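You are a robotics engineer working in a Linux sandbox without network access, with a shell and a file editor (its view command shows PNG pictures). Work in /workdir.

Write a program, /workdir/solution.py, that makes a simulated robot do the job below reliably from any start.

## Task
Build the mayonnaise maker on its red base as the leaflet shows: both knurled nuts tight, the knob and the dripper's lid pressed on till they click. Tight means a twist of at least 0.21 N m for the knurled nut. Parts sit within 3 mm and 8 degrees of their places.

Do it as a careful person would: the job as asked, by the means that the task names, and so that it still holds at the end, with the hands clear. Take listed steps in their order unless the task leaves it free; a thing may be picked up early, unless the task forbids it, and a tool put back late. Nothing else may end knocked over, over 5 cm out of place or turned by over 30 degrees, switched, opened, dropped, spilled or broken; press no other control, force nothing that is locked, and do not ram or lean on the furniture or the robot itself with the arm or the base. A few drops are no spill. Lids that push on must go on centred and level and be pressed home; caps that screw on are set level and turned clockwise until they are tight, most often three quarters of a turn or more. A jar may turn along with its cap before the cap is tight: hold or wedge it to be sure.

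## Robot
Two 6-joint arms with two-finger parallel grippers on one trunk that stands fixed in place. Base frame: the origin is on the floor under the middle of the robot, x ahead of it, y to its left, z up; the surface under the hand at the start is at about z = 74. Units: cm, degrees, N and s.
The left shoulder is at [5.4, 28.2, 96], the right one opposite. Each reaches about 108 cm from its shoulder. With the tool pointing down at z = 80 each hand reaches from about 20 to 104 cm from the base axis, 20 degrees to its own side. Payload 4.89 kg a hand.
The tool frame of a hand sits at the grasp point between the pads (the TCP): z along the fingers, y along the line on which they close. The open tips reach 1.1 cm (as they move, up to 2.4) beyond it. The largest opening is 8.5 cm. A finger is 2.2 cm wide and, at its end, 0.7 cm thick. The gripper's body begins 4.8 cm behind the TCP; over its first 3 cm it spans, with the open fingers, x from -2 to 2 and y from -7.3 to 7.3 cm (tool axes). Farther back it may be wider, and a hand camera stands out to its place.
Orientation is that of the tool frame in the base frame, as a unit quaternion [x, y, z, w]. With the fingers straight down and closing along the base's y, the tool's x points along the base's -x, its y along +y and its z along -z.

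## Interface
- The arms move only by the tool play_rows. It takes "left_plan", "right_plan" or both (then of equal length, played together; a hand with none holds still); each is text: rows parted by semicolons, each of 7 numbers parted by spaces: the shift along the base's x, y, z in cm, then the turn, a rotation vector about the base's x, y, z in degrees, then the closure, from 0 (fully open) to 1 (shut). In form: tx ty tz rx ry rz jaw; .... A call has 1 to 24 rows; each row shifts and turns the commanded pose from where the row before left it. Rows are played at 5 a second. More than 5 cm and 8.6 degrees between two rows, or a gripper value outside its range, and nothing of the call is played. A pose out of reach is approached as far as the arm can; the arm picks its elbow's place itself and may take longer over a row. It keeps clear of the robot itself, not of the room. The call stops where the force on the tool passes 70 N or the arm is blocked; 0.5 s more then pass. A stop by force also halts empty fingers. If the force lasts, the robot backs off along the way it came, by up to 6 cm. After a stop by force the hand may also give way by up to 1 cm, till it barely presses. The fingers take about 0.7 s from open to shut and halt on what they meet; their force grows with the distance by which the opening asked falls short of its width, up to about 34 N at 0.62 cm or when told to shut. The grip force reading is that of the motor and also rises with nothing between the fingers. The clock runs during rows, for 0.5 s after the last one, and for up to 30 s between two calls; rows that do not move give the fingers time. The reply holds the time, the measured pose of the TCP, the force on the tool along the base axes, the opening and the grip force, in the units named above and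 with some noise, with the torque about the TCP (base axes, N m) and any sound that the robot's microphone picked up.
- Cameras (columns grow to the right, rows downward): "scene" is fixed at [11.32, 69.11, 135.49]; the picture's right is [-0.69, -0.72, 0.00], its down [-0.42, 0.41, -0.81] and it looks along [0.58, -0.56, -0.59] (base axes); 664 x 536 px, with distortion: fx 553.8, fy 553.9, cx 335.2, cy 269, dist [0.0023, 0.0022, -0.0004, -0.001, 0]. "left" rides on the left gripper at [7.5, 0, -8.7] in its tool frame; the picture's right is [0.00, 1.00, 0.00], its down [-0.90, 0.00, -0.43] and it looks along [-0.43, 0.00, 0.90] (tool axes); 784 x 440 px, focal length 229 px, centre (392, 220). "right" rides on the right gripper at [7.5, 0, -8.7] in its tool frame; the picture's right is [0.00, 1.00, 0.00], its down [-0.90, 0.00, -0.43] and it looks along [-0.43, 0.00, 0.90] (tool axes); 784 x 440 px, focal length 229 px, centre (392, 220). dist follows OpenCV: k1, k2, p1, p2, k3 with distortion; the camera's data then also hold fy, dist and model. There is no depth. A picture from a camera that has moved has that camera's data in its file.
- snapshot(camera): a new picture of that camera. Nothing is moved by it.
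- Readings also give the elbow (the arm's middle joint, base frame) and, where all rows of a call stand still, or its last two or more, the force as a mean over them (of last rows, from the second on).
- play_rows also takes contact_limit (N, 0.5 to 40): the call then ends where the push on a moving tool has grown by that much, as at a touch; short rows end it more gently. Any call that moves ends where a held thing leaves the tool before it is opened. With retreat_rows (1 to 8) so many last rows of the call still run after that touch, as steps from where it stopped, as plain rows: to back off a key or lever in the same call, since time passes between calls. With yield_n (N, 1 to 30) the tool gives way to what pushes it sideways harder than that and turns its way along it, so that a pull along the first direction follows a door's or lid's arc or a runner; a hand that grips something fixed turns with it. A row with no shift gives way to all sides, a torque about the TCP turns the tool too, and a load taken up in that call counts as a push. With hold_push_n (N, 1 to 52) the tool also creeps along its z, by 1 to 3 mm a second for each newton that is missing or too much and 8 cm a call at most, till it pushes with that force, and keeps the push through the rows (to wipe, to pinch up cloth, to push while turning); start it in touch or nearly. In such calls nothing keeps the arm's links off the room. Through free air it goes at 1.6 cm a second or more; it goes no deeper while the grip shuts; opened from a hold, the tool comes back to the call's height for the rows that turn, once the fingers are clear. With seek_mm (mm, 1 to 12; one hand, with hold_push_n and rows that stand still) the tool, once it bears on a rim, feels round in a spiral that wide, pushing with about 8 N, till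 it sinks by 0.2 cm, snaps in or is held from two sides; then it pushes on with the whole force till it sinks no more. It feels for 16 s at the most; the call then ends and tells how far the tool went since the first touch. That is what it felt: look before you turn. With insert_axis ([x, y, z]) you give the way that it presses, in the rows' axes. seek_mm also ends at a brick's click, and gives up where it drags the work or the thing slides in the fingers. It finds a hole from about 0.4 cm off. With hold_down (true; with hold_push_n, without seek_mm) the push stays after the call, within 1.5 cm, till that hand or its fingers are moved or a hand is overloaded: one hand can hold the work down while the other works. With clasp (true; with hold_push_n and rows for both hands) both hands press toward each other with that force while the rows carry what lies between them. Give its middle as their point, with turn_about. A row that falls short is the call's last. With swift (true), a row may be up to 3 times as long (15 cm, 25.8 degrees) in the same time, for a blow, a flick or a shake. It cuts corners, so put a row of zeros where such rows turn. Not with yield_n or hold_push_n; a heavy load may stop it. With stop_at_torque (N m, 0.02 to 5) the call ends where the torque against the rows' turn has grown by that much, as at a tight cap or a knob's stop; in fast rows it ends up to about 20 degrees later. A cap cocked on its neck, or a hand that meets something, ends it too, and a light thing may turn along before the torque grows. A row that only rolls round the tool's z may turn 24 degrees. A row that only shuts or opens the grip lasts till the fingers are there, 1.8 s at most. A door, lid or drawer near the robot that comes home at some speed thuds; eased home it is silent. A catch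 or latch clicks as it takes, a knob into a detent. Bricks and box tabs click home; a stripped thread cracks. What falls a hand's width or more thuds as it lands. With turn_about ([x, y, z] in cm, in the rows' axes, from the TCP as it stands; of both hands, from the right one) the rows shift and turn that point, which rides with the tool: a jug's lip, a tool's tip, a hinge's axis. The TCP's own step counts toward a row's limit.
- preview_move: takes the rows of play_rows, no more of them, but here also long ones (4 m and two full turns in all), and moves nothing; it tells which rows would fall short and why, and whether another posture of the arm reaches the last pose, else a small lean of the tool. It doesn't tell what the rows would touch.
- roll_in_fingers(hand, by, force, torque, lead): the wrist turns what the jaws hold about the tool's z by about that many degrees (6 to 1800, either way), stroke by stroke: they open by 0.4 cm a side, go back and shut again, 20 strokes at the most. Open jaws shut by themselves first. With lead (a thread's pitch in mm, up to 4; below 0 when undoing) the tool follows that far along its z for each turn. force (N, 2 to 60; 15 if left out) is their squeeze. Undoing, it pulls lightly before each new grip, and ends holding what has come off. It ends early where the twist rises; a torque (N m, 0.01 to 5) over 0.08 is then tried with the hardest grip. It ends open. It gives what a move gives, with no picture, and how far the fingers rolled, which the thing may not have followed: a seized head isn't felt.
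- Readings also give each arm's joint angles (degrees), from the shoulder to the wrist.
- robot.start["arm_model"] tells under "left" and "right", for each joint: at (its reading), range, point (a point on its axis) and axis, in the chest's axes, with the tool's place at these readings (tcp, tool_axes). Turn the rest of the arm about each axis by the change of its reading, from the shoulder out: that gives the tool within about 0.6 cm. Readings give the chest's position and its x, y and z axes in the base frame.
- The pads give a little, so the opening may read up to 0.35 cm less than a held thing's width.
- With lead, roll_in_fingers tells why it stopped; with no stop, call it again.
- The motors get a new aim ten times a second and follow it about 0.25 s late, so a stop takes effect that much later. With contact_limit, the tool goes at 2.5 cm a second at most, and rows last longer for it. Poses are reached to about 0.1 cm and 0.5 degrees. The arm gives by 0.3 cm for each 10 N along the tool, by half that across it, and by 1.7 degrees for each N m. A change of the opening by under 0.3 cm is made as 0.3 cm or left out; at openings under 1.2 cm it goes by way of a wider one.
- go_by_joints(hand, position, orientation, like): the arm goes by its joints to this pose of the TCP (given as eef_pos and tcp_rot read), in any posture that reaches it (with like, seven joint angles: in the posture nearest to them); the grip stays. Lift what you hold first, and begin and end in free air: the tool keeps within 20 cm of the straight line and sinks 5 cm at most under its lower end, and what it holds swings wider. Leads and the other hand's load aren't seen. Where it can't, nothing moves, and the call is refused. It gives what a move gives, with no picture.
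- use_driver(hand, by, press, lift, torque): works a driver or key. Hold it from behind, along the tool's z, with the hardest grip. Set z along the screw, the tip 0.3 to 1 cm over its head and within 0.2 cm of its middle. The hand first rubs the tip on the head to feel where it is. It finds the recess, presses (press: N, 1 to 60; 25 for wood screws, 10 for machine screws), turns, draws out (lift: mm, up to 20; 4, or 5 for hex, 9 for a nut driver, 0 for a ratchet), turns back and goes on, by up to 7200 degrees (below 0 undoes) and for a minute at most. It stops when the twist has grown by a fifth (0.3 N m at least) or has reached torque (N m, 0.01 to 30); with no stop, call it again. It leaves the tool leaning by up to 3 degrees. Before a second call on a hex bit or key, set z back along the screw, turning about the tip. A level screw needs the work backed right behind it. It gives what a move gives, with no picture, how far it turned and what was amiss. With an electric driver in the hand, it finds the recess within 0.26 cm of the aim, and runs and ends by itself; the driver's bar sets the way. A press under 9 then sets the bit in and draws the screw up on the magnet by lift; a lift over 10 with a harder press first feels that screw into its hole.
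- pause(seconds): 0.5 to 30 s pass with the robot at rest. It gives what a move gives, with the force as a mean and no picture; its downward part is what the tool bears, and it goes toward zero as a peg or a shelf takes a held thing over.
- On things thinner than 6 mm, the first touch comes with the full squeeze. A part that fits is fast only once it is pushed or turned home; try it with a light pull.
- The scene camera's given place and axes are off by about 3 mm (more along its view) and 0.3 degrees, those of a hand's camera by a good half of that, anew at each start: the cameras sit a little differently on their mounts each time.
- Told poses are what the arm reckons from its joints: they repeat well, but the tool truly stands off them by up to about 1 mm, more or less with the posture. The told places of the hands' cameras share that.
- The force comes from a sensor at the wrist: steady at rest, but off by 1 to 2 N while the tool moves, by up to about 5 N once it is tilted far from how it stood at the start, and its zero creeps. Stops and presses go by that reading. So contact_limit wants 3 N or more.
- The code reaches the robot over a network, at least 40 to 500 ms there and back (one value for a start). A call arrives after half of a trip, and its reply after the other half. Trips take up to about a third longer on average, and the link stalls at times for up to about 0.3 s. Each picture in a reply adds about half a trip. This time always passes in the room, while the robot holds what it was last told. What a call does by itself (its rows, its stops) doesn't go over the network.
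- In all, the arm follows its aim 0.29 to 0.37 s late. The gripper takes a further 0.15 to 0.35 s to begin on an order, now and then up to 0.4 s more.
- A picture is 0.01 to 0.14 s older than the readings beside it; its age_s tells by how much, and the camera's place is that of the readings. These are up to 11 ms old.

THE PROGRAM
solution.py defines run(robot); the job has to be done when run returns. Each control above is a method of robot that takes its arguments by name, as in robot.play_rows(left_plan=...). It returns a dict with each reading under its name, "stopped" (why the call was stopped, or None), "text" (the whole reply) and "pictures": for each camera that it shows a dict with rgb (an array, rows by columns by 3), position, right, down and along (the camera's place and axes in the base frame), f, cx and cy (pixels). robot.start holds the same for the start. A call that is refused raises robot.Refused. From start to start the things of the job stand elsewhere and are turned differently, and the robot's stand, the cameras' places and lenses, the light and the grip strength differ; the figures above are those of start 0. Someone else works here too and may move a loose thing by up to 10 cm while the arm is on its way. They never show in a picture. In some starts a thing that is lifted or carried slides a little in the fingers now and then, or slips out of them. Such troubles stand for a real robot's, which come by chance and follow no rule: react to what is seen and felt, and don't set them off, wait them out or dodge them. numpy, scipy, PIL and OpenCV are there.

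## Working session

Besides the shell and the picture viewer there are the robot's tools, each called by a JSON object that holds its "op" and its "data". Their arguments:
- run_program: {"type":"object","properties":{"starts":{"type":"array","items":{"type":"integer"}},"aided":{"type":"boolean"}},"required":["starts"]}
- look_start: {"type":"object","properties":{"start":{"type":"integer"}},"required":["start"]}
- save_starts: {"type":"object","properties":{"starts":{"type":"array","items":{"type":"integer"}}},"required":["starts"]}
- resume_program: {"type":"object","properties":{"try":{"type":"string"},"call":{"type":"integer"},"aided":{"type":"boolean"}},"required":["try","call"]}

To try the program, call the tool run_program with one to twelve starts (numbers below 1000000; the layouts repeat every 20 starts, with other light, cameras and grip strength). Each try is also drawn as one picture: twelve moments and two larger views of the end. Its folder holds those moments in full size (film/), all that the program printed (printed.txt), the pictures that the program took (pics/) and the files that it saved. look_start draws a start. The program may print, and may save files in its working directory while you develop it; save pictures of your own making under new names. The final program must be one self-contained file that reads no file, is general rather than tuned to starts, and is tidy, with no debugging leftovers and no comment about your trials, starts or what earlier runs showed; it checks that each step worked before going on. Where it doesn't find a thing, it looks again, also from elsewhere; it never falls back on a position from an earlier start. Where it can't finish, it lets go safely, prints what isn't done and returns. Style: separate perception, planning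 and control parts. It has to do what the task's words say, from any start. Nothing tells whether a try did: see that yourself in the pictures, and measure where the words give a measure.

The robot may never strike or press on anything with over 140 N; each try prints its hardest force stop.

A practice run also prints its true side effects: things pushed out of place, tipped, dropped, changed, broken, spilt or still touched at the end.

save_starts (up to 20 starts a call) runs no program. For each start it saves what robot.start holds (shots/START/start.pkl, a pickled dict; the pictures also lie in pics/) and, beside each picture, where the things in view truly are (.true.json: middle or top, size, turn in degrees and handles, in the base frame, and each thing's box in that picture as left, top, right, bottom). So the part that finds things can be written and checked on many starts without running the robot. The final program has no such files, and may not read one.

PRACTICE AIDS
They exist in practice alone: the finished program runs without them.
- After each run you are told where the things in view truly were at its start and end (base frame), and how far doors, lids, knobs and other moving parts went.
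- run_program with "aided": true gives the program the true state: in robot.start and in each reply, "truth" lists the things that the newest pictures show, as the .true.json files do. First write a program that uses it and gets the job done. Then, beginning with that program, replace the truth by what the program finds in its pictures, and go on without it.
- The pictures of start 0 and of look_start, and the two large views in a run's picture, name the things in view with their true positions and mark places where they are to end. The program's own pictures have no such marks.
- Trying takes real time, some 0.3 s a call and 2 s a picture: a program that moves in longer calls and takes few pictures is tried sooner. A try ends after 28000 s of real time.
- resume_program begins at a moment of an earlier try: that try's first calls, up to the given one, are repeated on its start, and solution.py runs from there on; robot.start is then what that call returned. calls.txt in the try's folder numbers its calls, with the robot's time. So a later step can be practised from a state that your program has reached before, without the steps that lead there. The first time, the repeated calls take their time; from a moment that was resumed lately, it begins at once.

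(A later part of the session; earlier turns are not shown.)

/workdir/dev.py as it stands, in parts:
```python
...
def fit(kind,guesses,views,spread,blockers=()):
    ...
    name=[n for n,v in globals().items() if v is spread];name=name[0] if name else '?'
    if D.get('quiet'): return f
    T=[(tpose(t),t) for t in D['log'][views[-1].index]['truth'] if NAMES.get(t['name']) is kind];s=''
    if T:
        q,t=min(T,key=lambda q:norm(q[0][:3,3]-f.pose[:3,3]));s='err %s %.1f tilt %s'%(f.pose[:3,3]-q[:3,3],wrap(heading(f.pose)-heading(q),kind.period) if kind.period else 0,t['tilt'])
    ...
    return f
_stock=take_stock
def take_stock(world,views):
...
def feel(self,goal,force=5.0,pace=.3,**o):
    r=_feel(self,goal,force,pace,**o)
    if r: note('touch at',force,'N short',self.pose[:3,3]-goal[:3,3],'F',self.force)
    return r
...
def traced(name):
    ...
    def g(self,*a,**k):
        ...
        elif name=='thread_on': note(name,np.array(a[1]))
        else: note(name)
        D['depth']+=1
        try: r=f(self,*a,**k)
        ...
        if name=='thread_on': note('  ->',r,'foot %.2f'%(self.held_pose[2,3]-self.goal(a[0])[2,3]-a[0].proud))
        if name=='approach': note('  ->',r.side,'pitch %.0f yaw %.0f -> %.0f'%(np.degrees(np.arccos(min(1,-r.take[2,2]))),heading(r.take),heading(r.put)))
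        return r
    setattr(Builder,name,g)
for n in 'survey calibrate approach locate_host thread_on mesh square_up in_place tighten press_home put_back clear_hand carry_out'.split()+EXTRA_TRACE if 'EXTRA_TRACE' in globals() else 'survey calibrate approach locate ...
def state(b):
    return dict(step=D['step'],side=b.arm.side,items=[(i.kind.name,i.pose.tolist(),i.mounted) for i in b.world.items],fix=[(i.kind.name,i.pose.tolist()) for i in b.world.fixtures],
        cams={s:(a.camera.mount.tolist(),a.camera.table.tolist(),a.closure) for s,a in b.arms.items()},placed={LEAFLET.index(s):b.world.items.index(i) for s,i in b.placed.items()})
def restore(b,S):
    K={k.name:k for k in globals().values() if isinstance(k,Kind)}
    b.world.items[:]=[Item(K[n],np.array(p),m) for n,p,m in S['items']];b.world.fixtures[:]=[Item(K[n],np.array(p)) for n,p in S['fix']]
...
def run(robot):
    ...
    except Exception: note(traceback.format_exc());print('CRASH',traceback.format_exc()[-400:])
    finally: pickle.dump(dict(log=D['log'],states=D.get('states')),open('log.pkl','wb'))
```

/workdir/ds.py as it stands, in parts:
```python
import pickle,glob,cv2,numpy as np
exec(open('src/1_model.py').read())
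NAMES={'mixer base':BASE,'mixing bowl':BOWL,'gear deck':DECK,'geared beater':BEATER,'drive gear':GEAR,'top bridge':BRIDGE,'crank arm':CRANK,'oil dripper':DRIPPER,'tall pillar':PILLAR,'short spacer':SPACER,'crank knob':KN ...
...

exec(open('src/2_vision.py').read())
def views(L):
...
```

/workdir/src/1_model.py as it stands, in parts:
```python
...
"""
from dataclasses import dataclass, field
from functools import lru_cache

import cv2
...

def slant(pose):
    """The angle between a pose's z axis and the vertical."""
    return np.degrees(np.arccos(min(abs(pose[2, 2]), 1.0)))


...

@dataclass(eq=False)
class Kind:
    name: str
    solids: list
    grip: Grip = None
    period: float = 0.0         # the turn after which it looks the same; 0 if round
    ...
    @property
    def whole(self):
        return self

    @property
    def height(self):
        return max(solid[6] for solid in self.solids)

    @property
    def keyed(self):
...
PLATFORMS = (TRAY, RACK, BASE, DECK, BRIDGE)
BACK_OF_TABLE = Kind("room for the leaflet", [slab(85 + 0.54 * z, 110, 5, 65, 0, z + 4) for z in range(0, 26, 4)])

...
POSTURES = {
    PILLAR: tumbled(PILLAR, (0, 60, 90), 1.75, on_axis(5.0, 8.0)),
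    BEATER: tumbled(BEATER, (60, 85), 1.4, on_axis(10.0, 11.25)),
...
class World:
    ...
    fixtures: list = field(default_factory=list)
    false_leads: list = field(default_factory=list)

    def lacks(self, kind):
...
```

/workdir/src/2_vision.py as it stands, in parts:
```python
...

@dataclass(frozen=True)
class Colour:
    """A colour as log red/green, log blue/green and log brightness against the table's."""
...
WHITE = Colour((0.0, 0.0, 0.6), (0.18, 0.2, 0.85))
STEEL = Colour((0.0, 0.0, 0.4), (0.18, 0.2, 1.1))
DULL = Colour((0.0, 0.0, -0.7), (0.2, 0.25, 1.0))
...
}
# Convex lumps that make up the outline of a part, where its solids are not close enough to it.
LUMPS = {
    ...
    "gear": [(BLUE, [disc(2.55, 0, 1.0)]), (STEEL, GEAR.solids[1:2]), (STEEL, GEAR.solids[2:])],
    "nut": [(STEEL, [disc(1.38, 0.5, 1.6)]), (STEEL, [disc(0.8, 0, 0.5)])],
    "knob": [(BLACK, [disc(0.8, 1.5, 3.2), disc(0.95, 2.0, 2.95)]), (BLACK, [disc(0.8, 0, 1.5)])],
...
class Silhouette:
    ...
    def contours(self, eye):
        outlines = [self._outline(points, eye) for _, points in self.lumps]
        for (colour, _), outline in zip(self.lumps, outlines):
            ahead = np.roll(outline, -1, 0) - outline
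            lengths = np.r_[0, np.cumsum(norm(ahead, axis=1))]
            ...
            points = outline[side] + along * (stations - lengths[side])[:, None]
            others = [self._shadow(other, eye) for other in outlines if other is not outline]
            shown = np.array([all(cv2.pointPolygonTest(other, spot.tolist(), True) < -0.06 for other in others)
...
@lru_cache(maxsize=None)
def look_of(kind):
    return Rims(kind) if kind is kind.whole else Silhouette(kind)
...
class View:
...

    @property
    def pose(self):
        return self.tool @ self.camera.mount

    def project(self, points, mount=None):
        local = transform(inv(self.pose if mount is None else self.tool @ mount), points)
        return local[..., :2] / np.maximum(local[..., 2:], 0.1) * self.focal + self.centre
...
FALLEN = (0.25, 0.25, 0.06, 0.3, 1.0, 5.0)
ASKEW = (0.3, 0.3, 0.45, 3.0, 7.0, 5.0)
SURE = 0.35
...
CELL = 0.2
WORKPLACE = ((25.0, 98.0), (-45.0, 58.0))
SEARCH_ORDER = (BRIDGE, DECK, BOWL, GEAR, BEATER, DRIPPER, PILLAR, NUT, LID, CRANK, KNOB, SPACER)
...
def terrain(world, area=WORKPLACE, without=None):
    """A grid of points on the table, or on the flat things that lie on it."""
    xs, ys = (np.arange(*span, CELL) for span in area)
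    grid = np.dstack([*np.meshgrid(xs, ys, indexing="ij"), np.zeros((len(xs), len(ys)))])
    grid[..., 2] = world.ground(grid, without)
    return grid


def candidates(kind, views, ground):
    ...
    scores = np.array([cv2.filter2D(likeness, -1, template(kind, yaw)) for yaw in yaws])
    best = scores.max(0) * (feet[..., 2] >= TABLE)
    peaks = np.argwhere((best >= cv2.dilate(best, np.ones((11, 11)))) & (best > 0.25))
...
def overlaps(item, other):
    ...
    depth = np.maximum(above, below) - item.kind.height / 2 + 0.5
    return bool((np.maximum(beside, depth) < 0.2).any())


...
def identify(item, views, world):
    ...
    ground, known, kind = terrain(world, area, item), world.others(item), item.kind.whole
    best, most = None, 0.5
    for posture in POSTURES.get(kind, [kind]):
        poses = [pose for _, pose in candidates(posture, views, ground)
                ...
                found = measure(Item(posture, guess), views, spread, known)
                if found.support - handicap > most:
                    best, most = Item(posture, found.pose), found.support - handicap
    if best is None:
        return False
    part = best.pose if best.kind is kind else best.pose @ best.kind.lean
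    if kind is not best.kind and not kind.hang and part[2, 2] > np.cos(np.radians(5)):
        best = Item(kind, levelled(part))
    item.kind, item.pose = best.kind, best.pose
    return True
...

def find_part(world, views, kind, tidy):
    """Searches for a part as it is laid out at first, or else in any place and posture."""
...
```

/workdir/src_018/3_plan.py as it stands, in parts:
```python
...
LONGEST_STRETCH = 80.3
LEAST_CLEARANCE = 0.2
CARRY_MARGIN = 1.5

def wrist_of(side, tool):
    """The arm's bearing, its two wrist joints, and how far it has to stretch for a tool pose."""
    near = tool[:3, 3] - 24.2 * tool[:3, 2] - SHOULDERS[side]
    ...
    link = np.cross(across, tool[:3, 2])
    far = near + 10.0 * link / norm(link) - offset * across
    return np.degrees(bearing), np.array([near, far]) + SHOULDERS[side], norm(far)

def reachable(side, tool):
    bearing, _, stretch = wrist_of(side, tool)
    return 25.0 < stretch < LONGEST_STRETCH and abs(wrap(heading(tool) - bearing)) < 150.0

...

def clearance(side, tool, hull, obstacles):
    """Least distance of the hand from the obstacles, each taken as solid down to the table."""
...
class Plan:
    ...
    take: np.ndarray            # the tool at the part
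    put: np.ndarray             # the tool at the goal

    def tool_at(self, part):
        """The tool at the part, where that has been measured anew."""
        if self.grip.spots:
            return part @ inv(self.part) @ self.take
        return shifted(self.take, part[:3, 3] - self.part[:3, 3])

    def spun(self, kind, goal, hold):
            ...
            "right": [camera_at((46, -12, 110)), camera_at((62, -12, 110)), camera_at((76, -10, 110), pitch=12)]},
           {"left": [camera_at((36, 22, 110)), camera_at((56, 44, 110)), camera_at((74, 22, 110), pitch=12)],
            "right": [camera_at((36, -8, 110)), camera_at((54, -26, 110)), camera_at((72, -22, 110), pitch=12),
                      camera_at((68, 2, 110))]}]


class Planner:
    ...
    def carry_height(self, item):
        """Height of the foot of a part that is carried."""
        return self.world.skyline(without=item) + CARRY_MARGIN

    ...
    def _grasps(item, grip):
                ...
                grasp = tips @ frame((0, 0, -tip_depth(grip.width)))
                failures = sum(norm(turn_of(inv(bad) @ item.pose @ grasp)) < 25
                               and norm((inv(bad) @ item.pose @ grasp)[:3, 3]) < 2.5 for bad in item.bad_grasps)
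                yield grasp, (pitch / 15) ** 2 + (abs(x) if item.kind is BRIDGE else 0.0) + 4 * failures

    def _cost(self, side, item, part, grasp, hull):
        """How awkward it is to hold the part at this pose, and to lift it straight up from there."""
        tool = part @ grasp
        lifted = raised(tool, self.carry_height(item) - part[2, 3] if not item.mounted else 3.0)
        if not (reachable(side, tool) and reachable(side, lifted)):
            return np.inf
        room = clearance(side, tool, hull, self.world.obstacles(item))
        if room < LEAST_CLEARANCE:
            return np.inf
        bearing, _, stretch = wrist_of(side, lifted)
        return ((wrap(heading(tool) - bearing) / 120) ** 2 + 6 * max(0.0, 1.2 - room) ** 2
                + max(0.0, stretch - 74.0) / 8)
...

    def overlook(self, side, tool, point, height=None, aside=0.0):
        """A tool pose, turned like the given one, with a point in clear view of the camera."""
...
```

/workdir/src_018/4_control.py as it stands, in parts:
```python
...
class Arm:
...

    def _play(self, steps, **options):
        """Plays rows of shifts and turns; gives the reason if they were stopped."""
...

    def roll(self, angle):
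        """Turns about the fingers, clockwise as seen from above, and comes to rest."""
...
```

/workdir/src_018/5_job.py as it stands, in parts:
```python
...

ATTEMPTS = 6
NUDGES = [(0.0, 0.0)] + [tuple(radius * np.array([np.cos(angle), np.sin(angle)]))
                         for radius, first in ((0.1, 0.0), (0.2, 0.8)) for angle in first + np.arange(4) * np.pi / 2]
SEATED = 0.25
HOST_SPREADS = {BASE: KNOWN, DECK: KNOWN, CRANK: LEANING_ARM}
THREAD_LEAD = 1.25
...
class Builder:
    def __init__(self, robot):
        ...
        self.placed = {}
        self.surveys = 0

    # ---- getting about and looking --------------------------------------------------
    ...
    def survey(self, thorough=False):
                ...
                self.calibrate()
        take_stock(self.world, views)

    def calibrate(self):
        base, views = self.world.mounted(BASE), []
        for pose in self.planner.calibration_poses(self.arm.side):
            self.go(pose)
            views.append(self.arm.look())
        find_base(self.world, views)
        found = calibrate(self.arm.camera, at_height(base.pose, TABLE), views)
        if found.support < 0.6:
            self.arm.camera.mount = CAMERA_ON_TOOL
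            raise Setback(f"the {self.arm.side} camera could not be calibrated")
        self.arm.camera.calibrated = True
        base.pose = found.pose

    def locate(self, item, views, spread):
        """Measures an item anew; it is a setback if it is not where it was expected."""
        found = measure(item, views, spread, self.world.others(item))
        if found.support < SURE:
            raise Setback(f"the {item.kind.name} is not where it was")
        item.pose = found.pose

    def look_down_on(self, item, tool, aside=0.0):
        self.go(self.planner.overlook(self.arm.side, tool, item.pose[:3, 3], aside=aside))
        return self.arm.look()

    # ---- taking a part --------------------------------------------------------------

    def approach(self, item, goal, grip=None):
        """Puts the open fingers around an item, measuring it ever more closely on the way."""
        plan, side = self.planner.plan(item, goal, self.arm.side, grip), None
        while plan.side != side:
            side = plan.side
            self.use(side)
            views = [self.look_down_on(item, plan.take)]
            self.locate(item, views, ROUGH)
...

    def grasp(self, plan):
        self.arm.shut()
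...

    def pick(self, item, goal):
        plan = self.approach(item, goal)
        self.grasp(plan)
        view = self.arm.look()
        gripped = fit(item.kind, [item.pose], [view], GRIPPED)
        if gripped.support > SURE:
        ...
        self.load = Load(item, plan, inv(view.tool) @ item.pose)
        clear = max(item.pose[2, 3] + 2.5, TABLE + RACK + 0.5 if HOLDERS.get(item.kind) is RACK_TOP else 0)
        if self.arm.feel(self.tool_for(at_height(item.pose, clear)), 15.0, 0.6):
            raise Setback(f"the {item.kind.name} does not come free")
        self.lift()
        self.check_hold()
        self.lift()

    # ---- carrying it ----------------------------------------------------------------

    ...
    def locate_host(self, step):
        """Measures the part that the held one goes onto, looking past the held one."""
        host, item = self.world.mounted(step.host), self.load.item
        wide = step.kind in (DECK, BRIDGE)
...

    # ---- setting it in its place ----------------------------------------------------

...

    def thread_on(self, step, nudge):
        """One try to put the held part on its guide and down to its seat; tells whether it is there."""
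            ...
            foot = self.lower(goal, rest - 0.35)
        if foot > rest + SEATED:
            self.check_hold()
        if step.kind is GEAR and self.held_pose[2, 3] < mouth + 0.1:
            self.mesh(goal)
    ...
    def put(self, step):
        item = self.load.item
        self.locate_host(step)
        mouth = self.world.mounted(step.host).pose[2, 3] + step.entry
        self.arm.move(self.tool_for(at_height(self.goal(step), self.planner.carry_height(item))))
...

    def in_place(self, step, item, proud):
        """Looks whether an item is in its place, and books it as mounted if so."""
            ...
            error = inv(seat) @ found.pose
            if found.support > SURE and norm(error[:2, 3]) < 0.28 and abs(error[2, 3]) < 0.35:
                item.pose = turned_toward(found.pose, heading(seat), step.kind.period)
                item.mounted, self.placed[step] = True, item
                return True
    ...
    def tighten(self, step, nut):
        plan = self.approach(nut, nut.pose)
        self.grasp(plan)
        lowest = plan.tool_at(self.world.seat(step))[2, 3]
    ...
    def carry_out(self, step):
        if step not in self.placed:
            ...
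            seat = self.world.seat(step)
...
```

View /workdir/v/a.png

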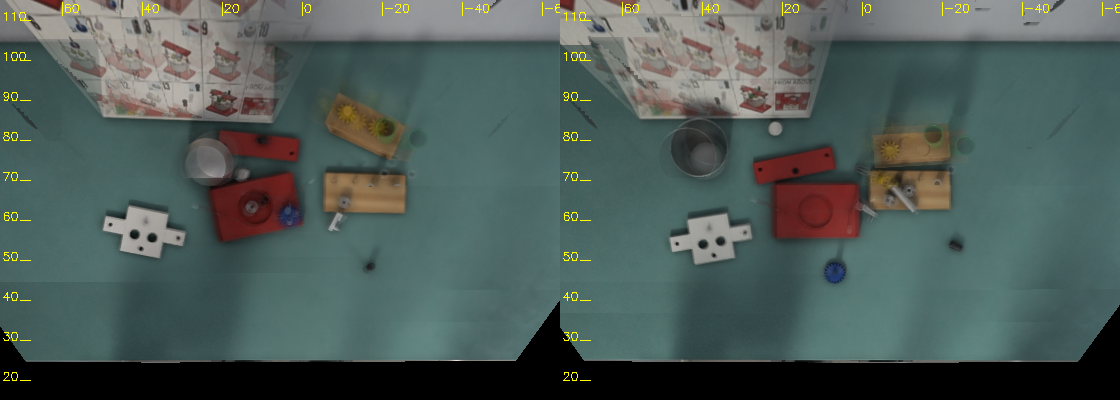

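```bash
cd /workdir && python3 - <<'E'
from ed import Ed
with Ed('1_model.py') as e:
    e.cut('BACK_OF_TABLE','\n\n\n@dataclass(eq=False)\nclass Posture','''TABLE_TOP = Kind("table", [slab(0, 130, -90, 90, -3, 0)])
BACK_OF_TABLE = Kind("wall and leaflet", [slab(102, 130, -90, 90, 0, 99)]
                     + [slab(85 + 0.54 * z, 130, 5, 65, 0, z + 4) for z in range(0, 26, 4)])''')
    e.sub("(0, 60, 90), 1.75, on_axis(5.0","(0, 55, 75, 90), 1.75, on_axis(5.0")
    e.sub('''def slant(pose):
    """The angle between a pose's z axis and the vertical."""
    return np.degrees(np.arccos(min(abs(pose[2, 2]), 1.0)))
''','''def pitch_of(tool):
    return np.degrees(np.arctan2(-tool[2, 0], -tool[2, 2]))
''')
    e.sub('''    def whole(self):
        return self.part
''','''    def whole(self):
        return self.part

    def resting(self, tilt):
        """The pose of its frame where the part is tipped to another tilt and set on the ground."""
        turned = frame(turn=(0, tilt - self.tilt, 0))
        return raised(turned, -transform(turned @ self.lean, corners(self.part.solids))[:, 2].min())
''')
    e.sub('''    @property
    def top(self):''','''    @property
    def fallen(self):
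        return self.kind is not self.kind.whole

    @property
    def top(self):''')
    e.sub('''@dataclass
class World:''','''ROOM = [Item(TABLE_TOP, upright(z=TABLE)), Item(BACK_OF_TABLE, upright(z=TABLE))]


@dataclass
class World:''')
    e.sub("    false_leads: list = field(default_factory=list)\n","")
with Ed('2_vision.py') as e:
    e.sub("STEEL = Colour","SHADED = Colour((0.0, 0.0, 0.1), (0.2, 0.22, 1.2))\nSTEEL = Colour")
    e.sub('''[(STEEL, [disc(1.38, 0.5, 1.6)]), (STEEL, [disc(0.8, 0, 0.5)])],''','''[(STEEL, [disc(1.38, 0.5, 1.6)]), (SHADED, [disc(0.8, 0, 0.5)])],
    "lid": [(SHADED, [disc(1.6, 0.8, 1.9)]), (WHITE, [disc(1.2, 0, 0.8)])],''')
    e.sub("# Convex lumps that make up the outline of a part, where its solids are not close enough to it.",
          "# Convex lumps that make up a part, where its solids are not close enough; those of one colour merge.")
    e.sub('''        outlines = [self._outline(points, eye) for _, points in self.lumps]
        for (colour, _), outline in zip(self.lumps, outlines):
''','''        outlines = [(colour, self._outline(points, eye), norm(points.mean(0) - eye)) for colour, points in self.lumps]
        for colour, outline, distance in outlines:
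''')
    e.sub('''[self._shadow(other, eye) for other in outlines if other is not outline]''','''[self._shadow(other, eye) for its_colour, other, its_distance in outlines
                      if other is not outline and (its_colour is colour or its_distance < distance)]''')
    e.sub("ASKEW = (0.3, 0.3, 0.45,","ASKEW = (0.3, 0.3, 0.55,")
    e.sub("((25.0, 98.0), (-45.0, 58.0))","((25.0, 101.0), (-55.0, 62.0))")
    e.sub('''    grid[..., 2] = world.ground(grid, without)
''','''    grid[..., 2] = world.ground(grid, without)
    grid[gaps(BACK_OF_TABLE.solids[:2], grid)[0].min(-1) < -1.0, 2] = TABLE - 1.0
''')
    e.sub('''"""A grid of points on the table, or on the flat things that lie on it."""''','''"""A grid of points on the table or on the flat things on it; it sinks where no part can be."""''')
    e.sub("best = scores.max(0) * (feet[..., 2] >= TABLE)","best = scores.max(0) * (feet[..., 2] > TABLE - 0.5)")
    e.sub('''    return bool((np.maximum(beside, depth) < 0.2).any())
''','''    in_hole = any(cv2.pointPolygonTest(points[:, :2].astype(np.float32), middle[0, :2].tolist(), True) > -0.2
                  for role, points in look_of(other.kind).faces if role == "hole")
    return in_hole or bool((np.maximum(beside, depth) < 0.2).any())
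''')
    e.sub("""    best, most = None, 0.5
    for posture in POSTURES.get(kind, [kind]):""","""    best, most = None, 0.0
    for posture in POSTURES.get(kind, [kind]):""")
    e.sub("""                if found.support - handicap > most:
                    best, most = Item(posture, found.pose), found.support - handicap
""","""                sunk = transform(found.pose, corners(posture.solids))[:, 2].min() < TABLE - 0.9
                evidence = (found.mean_support - handicap - 0.4) * found.count
                if found.support > SURE and not sunk and evidence > most:
                    best, most = Item(posture, found.pose), evidence
""")
    e.sub("""    part = best.pose if best.kind is kind else best.pose @ best.kind.lean
    if kind is not best.kind and not kind.hang and part[2, 2] > np.cos(np.radians(5)):
        best = Item(kind, levelled(part))
""","""    if best.fallen and (best.pose @ best.kind.lean)[2, 2] > np.cos(np.radians(5)):
        best = Item(kind, levelled(best.pose @ best.kind.lean))
""")
    e.cut('def find_part',None,'''def find_part(world, views, kind, false_leads):
    """Searches for a part in any place and posture."""
    known, ground = world.items + false_leads, terrain(world)
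    standing, likelihood = search([kind], views, known, ground)
    if likelihood > 1.45:
        return standing
    fallen, other_likelihood = search(POSTURES.get(kind, [kind]), views, known, ground, ASKEW)
    return fallen if standing is None or other_likelihood > likelihood + 0.15 else standing


def find_kit(world, views):
    """Finds the parts as they are laid out at first: upright on the table, the tray or the rack."""
    for kind in SEARCH_ORDER:
        level = TABLE + (KEPT_ON[kind].height if kind in KEPT_ON else 0.0)
        while world.lacks(kind) and (item := search([kind], views, world.items, terrain(world), level=level)[0]):
            world.items.append(item)
            if kind in (PILLAR, SPACER):
                world.fixtures.append(Item(PEG, at_height(item.pose, TABLE)))


def take_stock(world, views):
    """Keeps the loose parts that are still where they were; the first time, it finds them all."""
    find_base(world, views)
    find_fixtures(world, views)
    earlier, world.items = world.items, [item for item in world.items if item.mounted]
    if len(earlier) == 1:
        find_kit(world, views)
    for item in earlier:
        if not item.mounted:
            found = rough_fit(item, views, [other for other in earlier if other is not item])
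            if found.mean_support > 0.55:
                item.pose = found.pose
                world.items.append(item)
''')
with Ed('3_plan.py') as e:
    e.sub("LEAST_CLEARANCE = 0.2\n","PITCH_RANGE = (-63.0, 38.0)\nLEAST_CLEARANCE = 0.02\n")
    e.sub('''its two wrist joints''','''the joints of its wrist''')
    e.sub('''    far = near + 10.0 * link / norm(link) - offset * across
    return np.degrees(bearing), np.array([near, far]) + SHOULDERS[side], norm(far)''','''    middle = near + 10.0 * link / norm(link)
    far = middle - offset * across
    return np.degrees(bearing), np.array([near, middle, far]) + SHOULDERS[side], norm(far)''')
    e.sub('''    return 25.0 < stretch < LONGEST_STRETCH and abs(wrap(heading(tool) - bearing)) < 150.0''','''    return (25.0 < stretch < LONGEST_STRETCH and abs(wrap(heading(tool) - bearing)) < 150.0
            and PITCH_RANGE[0] < pitch_of(tool) < PITCH_RANGE[1])''')
    e.cut('def clearance','@dataclass\nclass Plan','''def clearances(side, tool, hull, obstacles):
    """Least distance of the hand and the wrist from each solid, taken as reaching down to the floor."""
    points = np.vstack([transform(tool, [*hull, (0, 0, -16)]), wrist_of(side, tool)[1]])
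    girth = np.r_[np.zeros(len(hull)), 5.0, 6.5, 6.5, 6.5][:, None]
    rooms = []
    for obstacle in obstacles + ROOM:
        beside, above, _ = gaps(obstacle.kind.solids, transform(inv(obstacle.pose), points))
        rooms.append((np.maximum(beside, above) - girth).min(0))
    return np.concatenate(rooms)


def nip(item, yaw, pitch, floors):
    """The grasp of a fallen part whose pads cover most of its band, with the tips above some floors."""
    tool = inv(item.pose) @ tool_pose((0, 0, 0), yaw, pitch)
    across, along, band = tool[:3, 0], tool[:3, 2], np.linspace(*item.kind.band, 12)
    asides, depths = (grid.ravel() for grid in np.meshgrid(np.arange(-1, 1.05, 0.1), np.arange(-0.6, 1.25, 0.1)))
    tips = band.mean(0) + asides[:, None] * across + depths[:, None] * along
    on_pad = (np.abs((band - tips[:, None]) @ across) < 1.0) & ((band - tips[:, None]) @ along < -0.1)
    cover = on_pad.mean(1) * norm(band[-1] - band[0])
    for floor in floors:
        cover *= transform(floor, tips)[:, 2] - 1.1 * abs(floor[2, :3] @ across) > 0.18
    best = np.argmax(np.minimum(cover, 1.8) + (cover > 0) + 0.15 * (depths - np.abs(asides)))
    tool[:3, 3] = tips[best] - tip_depth(item.kind.grip.width) * along
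    return tool, cover[best]


''')
    e.sub('''    put: np.ndarray             # the tool at the goal
''','''    put: np.ndarray             # the tool at the goal
    cost: float
    rigid: bool                 # whether the grasp has to turn with the part

    @property
    def goal(self):
        return self.put @ inv(self.take) @ self.part
''')
    e.sub("if self.grip.spots:\n            return part","if self.rigid:\n            return part")
    e.sub('''"left": [camera_at((36, 22, 110)), camera_at((56, 44, 110)),''','''"left": [camera_at((32, 22, 110)), camera_at((56, 48, 110)),''')
    e.sub('''[camera_at((36, -8, 110)), camera_at((54, -26, 110)), camera_at((72, -22, 110), pitch=12),''','''[camera_at((32, -12, 110)), camera_at((52, -36, 110)), camera_at((76, -30, 110), pitch=12),''')
    e.sub('''camera_at((68, 2, 110))]}]
''','''camera_at((68, 2, 110))]}]
SPARE_SPOTS = [(x, y, TABLE) for x in (44, 52, 60) for y in range(-36, 45, 8)]
''')
    e.sub('''        """Height of the foot of a part that is carried."""
        return self.world.skyline(without=item) + CARRY_MARGIN''','''        """Height of the foot of a part that is carried; a fallen one needs room to be turned."""
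        return self.world.skyline(without=item) + CARRY_MARGIN + item.fallen * item.kind.whole.height''')
    e.sub('''                failures = sum(norm(turn_of(inv(bad) @ item.pose @ grasp)) < 25
                               and norm((inv(bad) @ item.pose @ grasp)[:3, 3]) < 2.5 for bad in item.bad_grasps)
                yield grasp, (pitch / 15) ** 2 + (abs(x) if item.kind is BRIDGE else 0.0) + 4 * failures
''','''                yield grasp, (pitch / 15) ** 2 + (abs(x) if item.kind is BRIDGE else 0.0)

    def _nips(self, item, resting, pitches):
        """The same for a fallen part, which may be going to rest on the table in some way."""
        ground = self.world.ground(transform(item.pose, item.kind.band), item).min()
        for yaw in heading(item.pose) + np.array([0, 180]):
            for pitch in pitches:
                for spare in (0.0, 0.5, 1.2):
                    floors = [raised(item.pose, -ground - spare)] + ([] if resting is None else [resting])
                    grasp, cover = nip(item, yaw, pitch, floors)
                    if cover > 0.4:
                        yield grasp, (pitch / 25) ** 2 + 12 * max(0.0, 1.2 - cover) + 12 * spare
''')
    e.cut("        room = clearance(","    def overlook",'''        rooms = clearances(side, tool, hull, self.world.obstacles(item))
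        if rooms.min() < LEAST_CLEARANCE:
            return np.inf
        bearing, _, stretch = wrist_of(side, lifted)
        return ((wrap(heading(tool) - bearing) / 120) ** 2 + 6 * (np.maximum(1.2 - rooms, 0.0) ** 2).sum()
                + max(0.0, stretch - 74.0) / 8)

    def _choose(self, item, grip, grasps, goals, favourite):
        """The least awkward hand, grasp and goal, if there are any that will do."""
        hull, picks, known, best = hand_hull(grip.width + grip.room), [], {}, None
        for grasp, cost in grasps:
            strays = [inv(bad) @ item.pose @ grasp for bad in item.bad_grasps]
            cost += 4 * sum(norm(turn_of(stray)) < 25 and norm(stray[:3, 3]) < 2.5 for stray in strays)
            picks += [(cost + self._cost(side, item, item.pose, grasp, hull) + 0.3 * (side != favourite), side, grasp)
                      for side in SHOULDERS]
        for cost, side, grasp in sorted(picks, key=lambda pick: pick[0]):
            for goal in goals if cost < (best.cost if best else np.inf) else ():
                key = (side, (np.round(goal @ grasp, 2) + 0.0).tobytes())
                if key not in known:
                    known[key] = self._cost(side, item, goal, grasp, hull)
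                if cost + known[key] < (best.cost if best else np.inf):
                    best = Plan(side, grip, item.pose, item.pose @ grasp, goal @ grasp, cost + known[key],
                                item.fallen or bool(grip.spots))
        return best

    def plan(self, item, goal, favourite, grip=None):
        """How to take an upright item to a goal."""
        grip = grip or item.kind.grip
        spins = [0] if item.mounted else np.arange(0, 360, item.kind.period if item.kind.keyed else 15)
        plan = self._choose(item, grip, self._grasps(item, grip), [goal @ upright(yaw=spin) for spin in spins],
                            favourite)
        if plan is None:
            raise Setback(f"no hand can get at the {item.kind.name}")
        return plan

    def plan_from_lying(self, item, seat, favourite):
        """How to take a part that cannot stand from where it lies flat to its seat, if that can be done."""
        if abs((item.pose @ item.kind.lean)[2, 2]) > 0.15:
            return None
        goals = [seat @ upright(yaw=spin) @ inv(item.kind.lean) for spin in range(0, 360, 15)]
        return self._choose(item, item.kind.grip, self._nips(item, None, (-60, -55)), goals, favourite)

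    def _spare_places(self, item):
        """Poses on the empty table, near an item."""
        def room(spot):
            return min(gaps(other.kind.solids, transform(inv(other.pose), spot))[0].min()
                       for other in self.world.obstacles(item))

        spots = sorted(SPARE_SPOTS, key=lambda spot: norm(spot[:2] - item.pose[:2, 3]) - 10 * min(room(spot), 11.0))
        return [upright(*spot, yaw) for spot in spots[:3] for yaw in range(0, 360, 45)]

    def plan_righting(self, item, seat, favourite):
        """How to turn a fallen part toward upright, or else to lay it where a hand gets at it better."""
        posture, places = item.kind, self._spare_places(item)
        tilts = [0 if posture.tilt < 100 else posture.tilt - 90, posture.tilt]
        if posture.part.hang:
            lying = min(POSTURES[posture.part], key=lambda other: abs(other.tilt - 90))
            places = [place for place in places if self.plan_from_lying(Item(lying, place), seat, favourite)]
            tilts[0] = lying.tilt
        for tilt in tilts:
            resting, plans = posture.resting(tilt), []
            pitches = (-60, -54, -40, -20, 0, 15, 28, 35) if tilt != posture.tilt else (0, -15, 15, 30)
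            for spin in range(0, 180, 30) if posture.period == 0 else (0,):
                spun = replace(item, pose=item.pose @ upright(yaw=spin))
                plans.append(self._choose(spun, posture.grip, self._nips(spun, resting, pitches),
                                          [place @ resting for place in places], favourite))
            if any(plans):
                return min(filter(None, plans), key=lambda plan: plan.cost)
        raise Setback(f"no hand can get at the fallen {posture.name}")

    def close_looks(self, item, favourite):
        """An arm, and poses from which its camera sees an item from several sides and from near by."""
        hull, choices = hand_hull(FULL_OPENING), {}
        for side in sorted(SHOULDERS, key=lambda side: side != favourite):
            choices[side] = []
            for offset in ((-10, 0), (1, 9), (1, -9)):
                poses = (camera_at(item.pose[:3, 3] + (offset[0] - pitch / 3, offset[1], height), pitch=pitch)
                         for pitch in (0, 25) for height in (18, 22, 26, 30))
                choices[side] += islice((pose for pose in poses if reachable(side, pose)
                                         and clearances(side, pose, hull, self.world.items + self.world.fixtures).min() > 2), 1)
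        return max(choices.items(), key=lambda choice: len(choice[1]))

''')
with Ed('1_model.py') as e:
    e.sub("from dataclasses import dataclass, field\nfrom functools import lru_cache\n","from dataclasses import dataclass, field, replace\nfrom functools import lru_cache\nfrom itertools import islice\n")
with Ed('4_control.py') as e:
    e.cut('''    @property
    def twist''','    def _play','')
    e.cut('    def roll(self','    def look','')
with Ed('5_job.py') as e:
    e.sub("ATTEMPTS = 6\n","ATTEMPTS = 8\n")
    e.sub("HOST_SPREADS = ","WIDE = (DECK, BRIDGE)           # in the fingers, they hide the base from the camera\nHOST_SPREADS = ")
    e.sub("        self.surveys = 0\n","        self.over_seat = None\n")
    e.sub('''        take_stock(self.world, views)

''','''        take_stock(self.world, views)
        for item in [item for item in self.world.items if item.doubtful]:
            self.examine(item)
        for kind in SEARCH_ORDER:
            self.track_down(kind, views)

    def track_down(self, kind, views):
        """Searches some views for the missing parts of a kind, and looks closely at each lead."""
        false_leads = []
        while self.world.lacks(kind) and len(false_leads) < 4:
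            item = find_part(self.world, views, kind, false_leads)
            if item is None:
                return
            self.world.items.append(item)
            if not self.examine(item):
                false_leads.append(item)

    def examine(self, item):
        """Finds out how a part lies that may have fallen; one that is not there is forgotten."""
        item.doubtful = False
        if item.kind.hang:
            return True
        side, poses = self.planner.close_looks(item, self.arm.side)
        self.use(side)
        self.arm.open(FULL_OPENING)
        views = []
        for pose in poses:
            self.go(pose)
            views.append(self.arm.look())
        if views and identify(item, views, self.world):
            return True
        self.world.items.remove(item)
        return False

''')
    e.cut("    def approach(","    def grasp(",'''    def approach(self, item, goal):
        """Looks at an upright item with the arm that is to take it; gives the plan and the view."""
        plan, side = self.planner.plan(item, goal, self.arm.side), None
        for _ in self.arms:
            if plan.side != side:
                side = plan.side
                self.use(side)
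                view = self.look_down_on(item, plan.take)
                self.locate(item, [view], ROUGH)
                plan = self.planner.plan(item, goal, side)
        self.use(plan.side)
        return plan, [view]

    def close_in(self, item, plan, views):
        """Puts the open fingers around an item, measuring it ever more closely on the way."""
        self.arm.open(plan.grip.width + plan.grip.room)
        self.go(raised(plan.take, item.kind.height - plan.grip.height + 1.5))
        views.append(self.arm.look())
        self.locate(item, views, STRAYED if item.fallen else CLOSE)
        take = plan.tool_at(item.pose)
        self.arm.move(at_height(take, self.arm.pose[2, 3]), exact=True)
        if self.arm.feel(take, 6.0, 0.8) and self.arm.pose[2, 3] > take[2, 3] + 0.2:
            item.bad_grasps.append(take)
            item.doubtful = True
            raise Setback(f"the hand met something on its way to the {item.kind.name}")
        views.append(self.arm.look())
        self.locate(item, views, STRAYED if item.fallen else CLOSE)
        self.arm.move(plan.tool_at(item.pose), exact=True)

''')
    e.cut("    def pick(","        view = self.arm.look()\n        gripped",'''    def pick(self, item, plan, views):
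        self.close_in(item, plan, views)
        item.doubtful = True
        self.grasp(plan)
''')
    e.sub('''        clear = max(item.pose[2, 3] + 2.5, TABLE + RACK + 0.5 if HOLDERS.get(item.kind) is RACK_TOP else 0)
        if self.arm.feel(self.tool_for(at_height(item.pose, clear)), 15.0, 0.6):''','''        if self.arm.feel(self.tool_for(raised(item.pose, max(2.5, item.kind.hang + 0.5))), 15.0, 0.6):''')
    e.sub('''    # ---- carrying it ---''','''    def pick_fallen(self, item, plan):
        self.use(plan.side)
        item.pose = plan.part
        self.pick(item, plan, [])

    def set_aside(self, item, plan):
        """Takes a fallen part, turns it, and sets it down on the empty table."""
        self.pick_fallen(item, plan)
        self.arm.move(self.tool_for(at_height(plan.goal, self.held_pose[2, 3])))
        self.check_hold()
        self.set_down(plan.goal)
        item.pose = upright(*transform(item.pose, item.kind.band.mean(0))[:2], TABLE)
        if not self.examine(item):
            raise Setback(f"the {item.kind.name} has rolled away")

    def fetch(self, step):
        """Picks up a part for a step; one that has fallen is set right first."""
        seat, loose = self.world.seat(step), self.world.loose(step.kind)
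        if not loose:
            raise Setback(f"no {step.kind.name} is to be seen")
        item = min(loose, key=lambda item: (not item.fallen, norm(item.pose[:2, 3] - seat[:2, 3])))
        for _ in range(5):
            if not item.fallen:
                plan, views = self.approach(item, seat)
                if step.kind in WIDE:
                    base = self.world.mounted(BASE)
                    self.locate_built(base, [self.look_down_on(base, plan.put)], KNOWN)
                return self.pick(item, plan, views)
            if step.kind.hang and (plan := self.planner.plan_from_lying(item, seat, self.arm.side)):
                self.pick_fallen(item, plan)
                item.kind, lean = step.kind, item.kind.lean
                item.pose, self.load.hold = item.pose @ lean, self.load.hold @ lean
                return None
            self.set_aside(item, self.planner.plan_righting(item, seat, self.arm.side))
        raise Setback(f"the {step.kind.name} cannot be set right")

    # ---- carrying it ---''')
    e.sub('''    def look_down_on(self''','''    def locate_built(self, host, views, spread):
        """The same for a mounted part; if it is the base, all that is built goes with it."""
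        held = self.load and self.load.item
        found = measure(host, views, spread, [other for other in self.world.others(host) if other is not held])
        if found.support < SURE or found.count < 40:
            raise Setback(f"the {host.kind.name} is not where it was")
        if host.kind is BASE:
            self.world.move_built(found.pose)
        host.pose = turned_toward(found.pose, heading(host.pose), host.kind.period)

    def look_down_on(self''')
    e.cut("        host, item = self.world.mounted(step.host), self.load.item","    # ---- setting it",'''        views, asides = [], (0, 5, -5)
        for aside in asides:
            above = self.tool_for(at_height(self.goal(step), self.planner.carry_height(self.load.item)))
            self.arm.move(self.planner.overlook(self.arm.side, above, self.goal(step)[:3, 3], above[2, 3], aside))
            views.append(self.check_hold())
            views[-1].load = Item(step.kind, self.held_pose)
            self.lift()
            try:
                return self.locate_built(self.world.mounted(step.host), views, HOST_SPREADS.get(step.host, CLOSE))
            except Setback:
                if aside == asides[-1]:
                    raise

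''')
    e.sub('''        if foot > rest + SEATED:
            self.check_hold()
''','''        if rest + 0.1 < foot < rest + 0.6:
            self.lower(goal, rest - 0.35, pace=0.1)
        self.check_hold()
''')
    e.sub('''    def thread_on(self''','''    def set_down(self, goal):
        """Sets the held part down on what lies under it, and lets go."""
        self.arm.move(self.tool_for(at_height(goal, self.held_pose[2, 3])), exact=True)
        if self.lower(goal, goal[2, 3] + 1.2, 8.0, pace=0.8) < goal[2, 3] + 1.4:
            self.lower(goal, goal[2, 3] - 0.6, 4.0, pace=0.15)
        self.release()

    def thread_on(self''')
    e.sub('''        self.locate_host(step)
        mouth''','''        if step.kind not in WIDE:
            self.locate_host(step)
        mouth''')
    e.sub('''        self.check_hold()
        self.lower(self.goal(step), mouth''','''        self.over_seat = item
        self.check_hold()
        self.lower(self.goal(step), mouth''')
    e.sub('''    def in_place(self, step, item, proud):''','''    def in_place(self, step, item, proud, sure=SURE):''')
    e.sub('''            if found.support > SURE and norm(error[:2, 3]) < 0.28 and abs(error[2, 3]) < 0.35:
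                item.pose = turned_toward(found.pose, heading(seat), step.kind.period)
                item.mounted, self.placed[step] = True, item''','''            if found.support > sure and norm(error[:2, 3]) < 0.28 and abs(error[2, 3]) < 0.35:
                item.pose = turned_toward(at_height(found.pose, seat[2, 3]), heading(seat), step.kind.period)
                item.mounted, item.doubtful, self.placed[step] = True, False, item''')
    e.sub('''        plan = self.approach(nut, nut.pose)
        self.grasp(plan)''','''        plan, views = self.approach(nut, nut.pose)
        self.close_in(nut, plan, views)
        self.grasp(plan)''')
    e.cut("            if not self.world.loose(step.kind):\n","            self.link.snaps = 0","            self.fetch(step)\n")
    e.sub('''        self.arm.move(self.tool_for(at_height(home, self.held_pose[2, 3])), exact=True)
        self.lower(home, home[2, 3] - 0.3, 8.0, pace=0.5)
        self.release()
''','''        self.over_seat = None
        self.set_down(home)
''')
    e.sub('''    def persist(self''','''    def look_in_seat(self, step):
        """Looks whether a part that was let go over its seat has found its place all the same."""
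        item, self.over_seat = self.over_seat, None
        if item and not item.mounted:
            pose, item.pose = item.pose, raised(self.world.seat(step), step.proud)
            if not self.in_place(step, item, step.proud, sure=0.55):
                item.pose = pose

    def persist(self''')
    e.sub('''                    self.clear_hand()
                    self.survey''','''                    self.clear_hand()
                    self.look_in_seat(step)
                    self.survey''')
    e.sub("            except Setback as setback:\n                print(f\"{step","            except (Setback, ValueError) as setback:\n                print(f\"{step")
    e.sub('''    left_over = builder.build()
    builder.leave()
''','''    try:
        left_over = builder.build()
    finally:
        builder.leave()
''')
with Ed('2_vision.py') as e:
    e.sub("ASKEW = ","STRAYED = (0.2, 0.2, 0.05, 0.1, 0.3, 2.0)\nASKEW = ")
E
grep -n "\.force\b" src/*.py; ./build.sh final
```

```text
1844 solution.py
```

```bash
cd /workdir && python3 - <<'E'
from ed import Ed
with Ed('3_plan.py') as e:
    e.cut("    def plan_righting","    def close_looks",'''    def _plan_resting(self, item, tilt, places, favourite):
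        """How to set a fallen part down at one of some places, tipped to a given tilt."""
        posture, plans = item.kind, []
        resting = posture.resting(tilt)
        pitches = (-60, -54, -40, -20, 0, 15, 28, 35) if tilt != posture.tilt else (0, -15, 15, 30)
        for spin in range(0, 180, 30) if posture.period == 0 else (0,):
            spun = replace(item, pose=item.pose @ upright(yaw=spin))
            plans.append(self._choose(spun, posture.grip, self._nips(spun, resting, pitches),
                                      [place @ resting for place in places], favourite))
        return min(filter(None, plans), key=lambda plan: plan.cost, default=None)

    def plan_righting(self, item, seat, favourite):
        """How to turn a fallen part toward upright, or else to lay it where a hand gets at it better."""
        posture, places = item.kind, self._spare_places(item)
        tilt = 0 if posture.tilt < 100 else posture.tilt - 90
        if posture.part.hang:
            lying = min(POSTURES[posture.part], key=lambda other: abs(other.tilt - 90))
            places = [place for place in places if self.plan_from_lying(Item(lying, place), seat, favourite)]
            tilt = lying.tilt
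        plan = (self._plan_resting(item, tilt, places, favourite)
                or self._plan_resting(item, posture.tilt, places, favourite))
        if plan is None:
            raise Setback(f"no hand can get at the fallen {posture.name}")
        return plan

''')
    e.cut("    def close_looks","    def overlook",'''    def close_looks(self, item, favourite):
        """An arm, and poses from which its camera sees an item from several sides and from near by."""
        hull, obstacles = hand_hull(FULL_OPENING), self.world.items + self.world.fixtures

        def nearest(side, x, y):
            poses = (camera_at(item.pose[:3, 3] + (x - pitch / 3, y, height), pitch=pitch)
                     for pitch in (0, 25) for height in (18, 22, 26, 30))
            return islice((pose for pose in poses
                           if reachable(side, pose) and clearances(side, pose, hull, obstacles).min() > 2), 1)

        choices = [(side, [pose for offset in ((-10, 0), (1, 9), (1, -9)) for pose in nearest(side, *offset)])
                   for side in SHOULDERS]
        return max(choices, key=lambda choice: (len(choice[1]), choice[0] == favourite))

''')
with Ed('4_control.py') as e:
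    e.cut('''    @property
    def force''','    def _play','')
s=open('dev.py').read()
s=s.replace("'F',self.force)","'F',self._reading('contact_force'))")
s=s.replace("        if name=='approach': note('  ->',r.side,'pitch %.0f yaw %.0f -> %.0f'%(np.degrees(np.arccos(min(1,-r.take[2,2]))),heading(r.take),heading(r.put)))\n","")
s=s.replace("        else: note(name)\n","        elif name=='close_in': r=a[1];note(name,a[0].kind.name,r.side,'pitch %.0f yaw %.0f -> pitch %.0f yaw %.0f'%(pitch_of(r.take),heading(r.take),pitch_of(r.put),heading(r.put)),'cost %.1f'%r.cost,'to',r.goal[:3,3])\n        else: note(name)\n")
i=s.index("for n in 'survey");j=s.index("\n",i)
s=s[:i]+"for n in 'survey calibrate close_in examine set_aside locate_host thread_on mesh square_up in_place tighten press_home put_back clear_hand carry_out'.split(): traced(n)"+s[j:]
s=s.replace("    if D.get('quiet'): return f\n","    if D.get('quiet'): return f\n    if kind is not kind.whole: note('fit',kind.name,kind.tilt,name,[v.index for v in views],np.array(f.shares),f.count,'moved',f.pose[:3,3]-guesses[0][:3,3],turn_of(inv(guesses[0])@f.pose).round(1),versus(Item(kind,f.pose),views[-1]));return f\n")
s=s.replace("_stock=take_stock","""def versus(it,view):
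    P=it.pose@it.kind.lean if it.fallen else it.pose;c=corners(it.kind.whole.solids);c=transform(P,(c.min(0)+c.max(0))/2)
    T=[t for t in D['log'][view.index]['truth'] if NAMES.get(t['name']) is it.kind.whole];s='at %s tilt %.0f'%(c,np.degrees(np.arccos(np.clip(P[2,2],-1,1))))
    if T: t=min(T,key=lambda t:norm(c-t['centre']));s+=' err %s true tilt %s'%(c-t['centre'],t['tilt'])
    return s
def quiet(f,report):
    def g(*a):
        D['quiet']=True
        try: r=f(*a)
        finally: D['quiet']=False
        report(r,*a);return r
    return g
def _idrep(r,it,views,world):
    D.setdefault('idents',[]).append(dict(views=[v.index for v in views],kind=it.kind.name,pose=it.pose,others=[(i.kind.name,i.pose) for i in world.others(it) if not i.fallen],fix=[(i.kind.name,i.pose) for i in world.fixtures]))
    note('identify',it.kind.name,[v.index for v in views],r,getattr(it.kind,'tilt','UPRIGHT'),versus(it,views[0]))
identify=quiet(identify,_idrep)
find_part=quiet(find_part,lambda r,w,views,k,fl:note('find_part',k.name,r and (getattr(r.kind,'tilt','UPRIGHT'),r.pose[:3,3])))
_stock=take_stock""")
s=s.replace("states=D.get('states'))","states=D.get('states'),idents=D.get('idents'))")
s=s.replace("items=[(i.kind.name,i.pose.tolist(),i.mounted) for i in b.world.items]","items=[(i.kind.name,i.pose.tolist(),i.mounted) for i in b.world.items]")
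s=s.replace("    K={k.name:k for k in globals().values() if isinstance(k,Kind)}","    K={k.name:k for k in list(globals().values()) if type(k) is Kind}")
open('dev.py','w').write(s)
E
cat > e5.py <<'E'
def EXPERIMENT(b):
    seed=int(abs(b.link.readings['right_eef_pos'][0])*100+b.link.readings['left_eef_pos'][0]*7)
    b.survey();res=[]
    kinds=[PILLAR,NUT,KNOB,LID,CRANK,SPACER,GEAR];k0=seed%7;kinds=(kinds[k0:]+kinds[:k0])[:globals().get('COUNT',3)]
    for kind in kinds:
        it=b.world.loose(kind)[0];note('=====',kind.name);seat=upright(62,12,90)
        try:
            plan,views=b.approach(it,seat);log=[]
            it.kind=next(p for p in POSTURES[kind] if p.tilt==0);it.pose=it.pose@inv(it.kind.lean)
            for tilt in (90,180) if kind in (NUT,LID,CRANK) else (90,):
                if not it.fallen: break
                plan=b.planner._plan_resting(it,tilt,b.planner._spare_places(it),b.arm.side)
                if plan is None: raise Setback('no plan to topple')
                b.set_aside(it,plan);log.append(getattr(it.kind,'tilt','U'))
            note('--- righting');log.append('|')
            for _ in range(4):
                if not it.fallen: break
                b.set_aside(it,b.planner.plan_righting(it,seat,b.arm.side));log.append(getattr(it.kind,'tilt','U'))
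            print(kind.name,*log)
        except Setback as e:
            print(kind.name,*log,'SETBACK',e)
            try: b.clear_hand();b.survey()
            except Setback as e: print('again',e)
E
./build.sh e5.py
cat > t_plan.py <<'E'
from rp import *
R=Run('runs/021_start47');w=World();take_stock(w,[R.view(i) for i in R.idx('survey')[:6]]);P=Planner(w);seat=upright(62,12,90)
def show(p):
    if p is None: return None
    return '%s pitch %.0f yaw %.0f -> pitch %.0f yaw %.0f cost %.1f goal %s'%(p.side,pitch_of(p.take),heading(p.take),pitch_of(p.put),heading(p.put),p.cost,p.goal[:3,3])
for k,L in POSTURES.items():
    for po in L:
        it=Item(po,upright(50,-28,TABLE,40));t0=time.time()
        try: p=P.plan_righting(it,upright(62,12,77),'right');s=show(p)
        except Setback as e: s=e
        print(k.name,po.tilt,s,'%.1fs'%(time.time()-t0))
E
python3 t_plan.py
```

```text
1987 solution.py
pillar 0 right pitch 0 yaw 10 -> pitch 0 yaw -0 cost 0.0 goal [ 60. -36.  74.] 1.5s
pillar 55 right pitch -20 yaw 40 -> pitch 35 yaw -0 cost 5.2 goal [ 60.   -36.    76.43] 0.4s
pillar 75 no hand can get at the fallen pillar 0.6s
pillar 90 no hand can get at the fallen pillar 0.3s
beater 60 right pitch 15 yaw 40 -> pitch -10 yaw -0 cost 2.7 goal [ 60.   -36.    70.42] 4.0s
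beater 85 right pitch 0 yaw 40 -> pitch 0 yaw -0 cost 2.3 goal [ 60. -36.  74.] 3.6s
gear 0 right pitch 0 yaw 40 -> pitch 0 yaw -0 cost 9.3 goal [ 60. -36.  74.] 0.2s
gear 121 right pitch 28 yaw -140 -> pitch -62 yaw -0 cost 8.0 goal [ 52.   -36.    76.97] 0.7s
spacer 0 right pitch 0 yaw 40 -> pitch 0 yaw -0 cost 7.4 goal [ 60. -36.  74.] 5.4s
spacer 90 right pitch 28 yaw -140 -> pitch -62 yaw -0 cost 15.8 goal [ 52.   -36.    75.25] 0.3s
nut 0 right pitch 0 yaw 40 -> pitch 0 yaw -0 cost 7.1 goal [ 60. -36.  74.] 3.1s
nut 45 right pitch 0 yaw -140 -> pitch -45 yaw -0 cost 6.6 goal [ 60.   -36.    73.71] 0.8s
nut 90 right pitch 28 yaw -140 -> pitch -62 yaw -0 cost 26.5 goal [ 52.  -36.   74.8] 0.4s
nut 135 right pitch 28 yaw -140 -> pitch -62 yaw -0 cost 12.8 goal [ 52.   -36.    75.55] 0.5s
nut 180 right pitch -60 yaw 70 -> pitch 30 yaw 0 cost 19.8 goal [ 60.   -36.    75.39] 1.1s
dripper 60 right pitch 0 yaw 40 -> pitch -30 yaw -0 cost 3.0 goal [ 60.   -36.    72.89] 3.8s
dripper 90 right pitch 0 yaw 40 -> pitch 0 yaw -0 cost 3.5 goal [ 60. -36.  74.] 3.3s
dripper 180 right pitch 28 yaw -110 -> pitch -62 yaw -0 cost 8.6 goal [ 52.   -36.    75.59] 5.7s
lid 0 right pitch 0 yaw 40 -> pitch 0 yaw -0 cost 6.7 goal [ 60. -36.  74.] 3.0s
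lid 60 right pitch 15 yaw -140 -> pitch -45 yaw -0 cost 7.4 goal [ 60.   -36.    74.22] 0.7s
lid 90 right pitch 28 yaw -140 -> pitch -62 yaw -0 cost 16.3 goal [ 52.   -36.    74.95] 0.6s
lid 135 right pitch 28 yaw -140 -> pitch -62 yaw -0 cost 12.2 goal [ 52.   -36.    75.69] 0.5s
lid 180 right pitch 28 yaw -110 -> pitch -62 yaw -0 cost 18.3 goal [ 52.   -36.    75.59] 2.0s
crank 60 right pitch 28 yaw -140 -> pitch -32 yaw -0 cost 19.1 goal [ 60.  -36.   74.4] 0.3s
crank 90 right pitch 0 yaw 40 -> pitch 0 yaw -0 cost 3.2 goal [ 60. -36.  74.] 0.8s
crank 60 right pitch 28 yaw -140 -> pitch -32 yaw -0 cost 19.1 goal [ 60.  -36.   74.4] 0.3s
crank 90 right pitch 0 yaw 40 -> pitch 0 yaw -0 cost 3.2 goal [ 60. -36.  74.] 0.8s
crank 0 right pitch 0 yaw 40 -> pitch 0 yaw -0 cost 3.4 goal [ 60. -36.  74.] 0.2s
crank 180 right pitch 28 yaw -140 -> pitch -62 yaw -0 cost 14.4 goal [ 52.   -36.    74.85] 0.5s
knob 0 right pitch 0 yaw 40 -> pitch 0 yaw -0 cost 1.3 goal [ 60. -36.  74.] 1.7s
knob 87 left pitch 35 yaw -140 -> pitch -52 yaw 45 cost 19.8 goal [ 44.   -36.    75.55] 0.3s
knob 180 right pitch 0 yaw 40 -> pitch 0 yaw -0 cost 10.7 goal [ 60. -36.  74.] 4.0s
```

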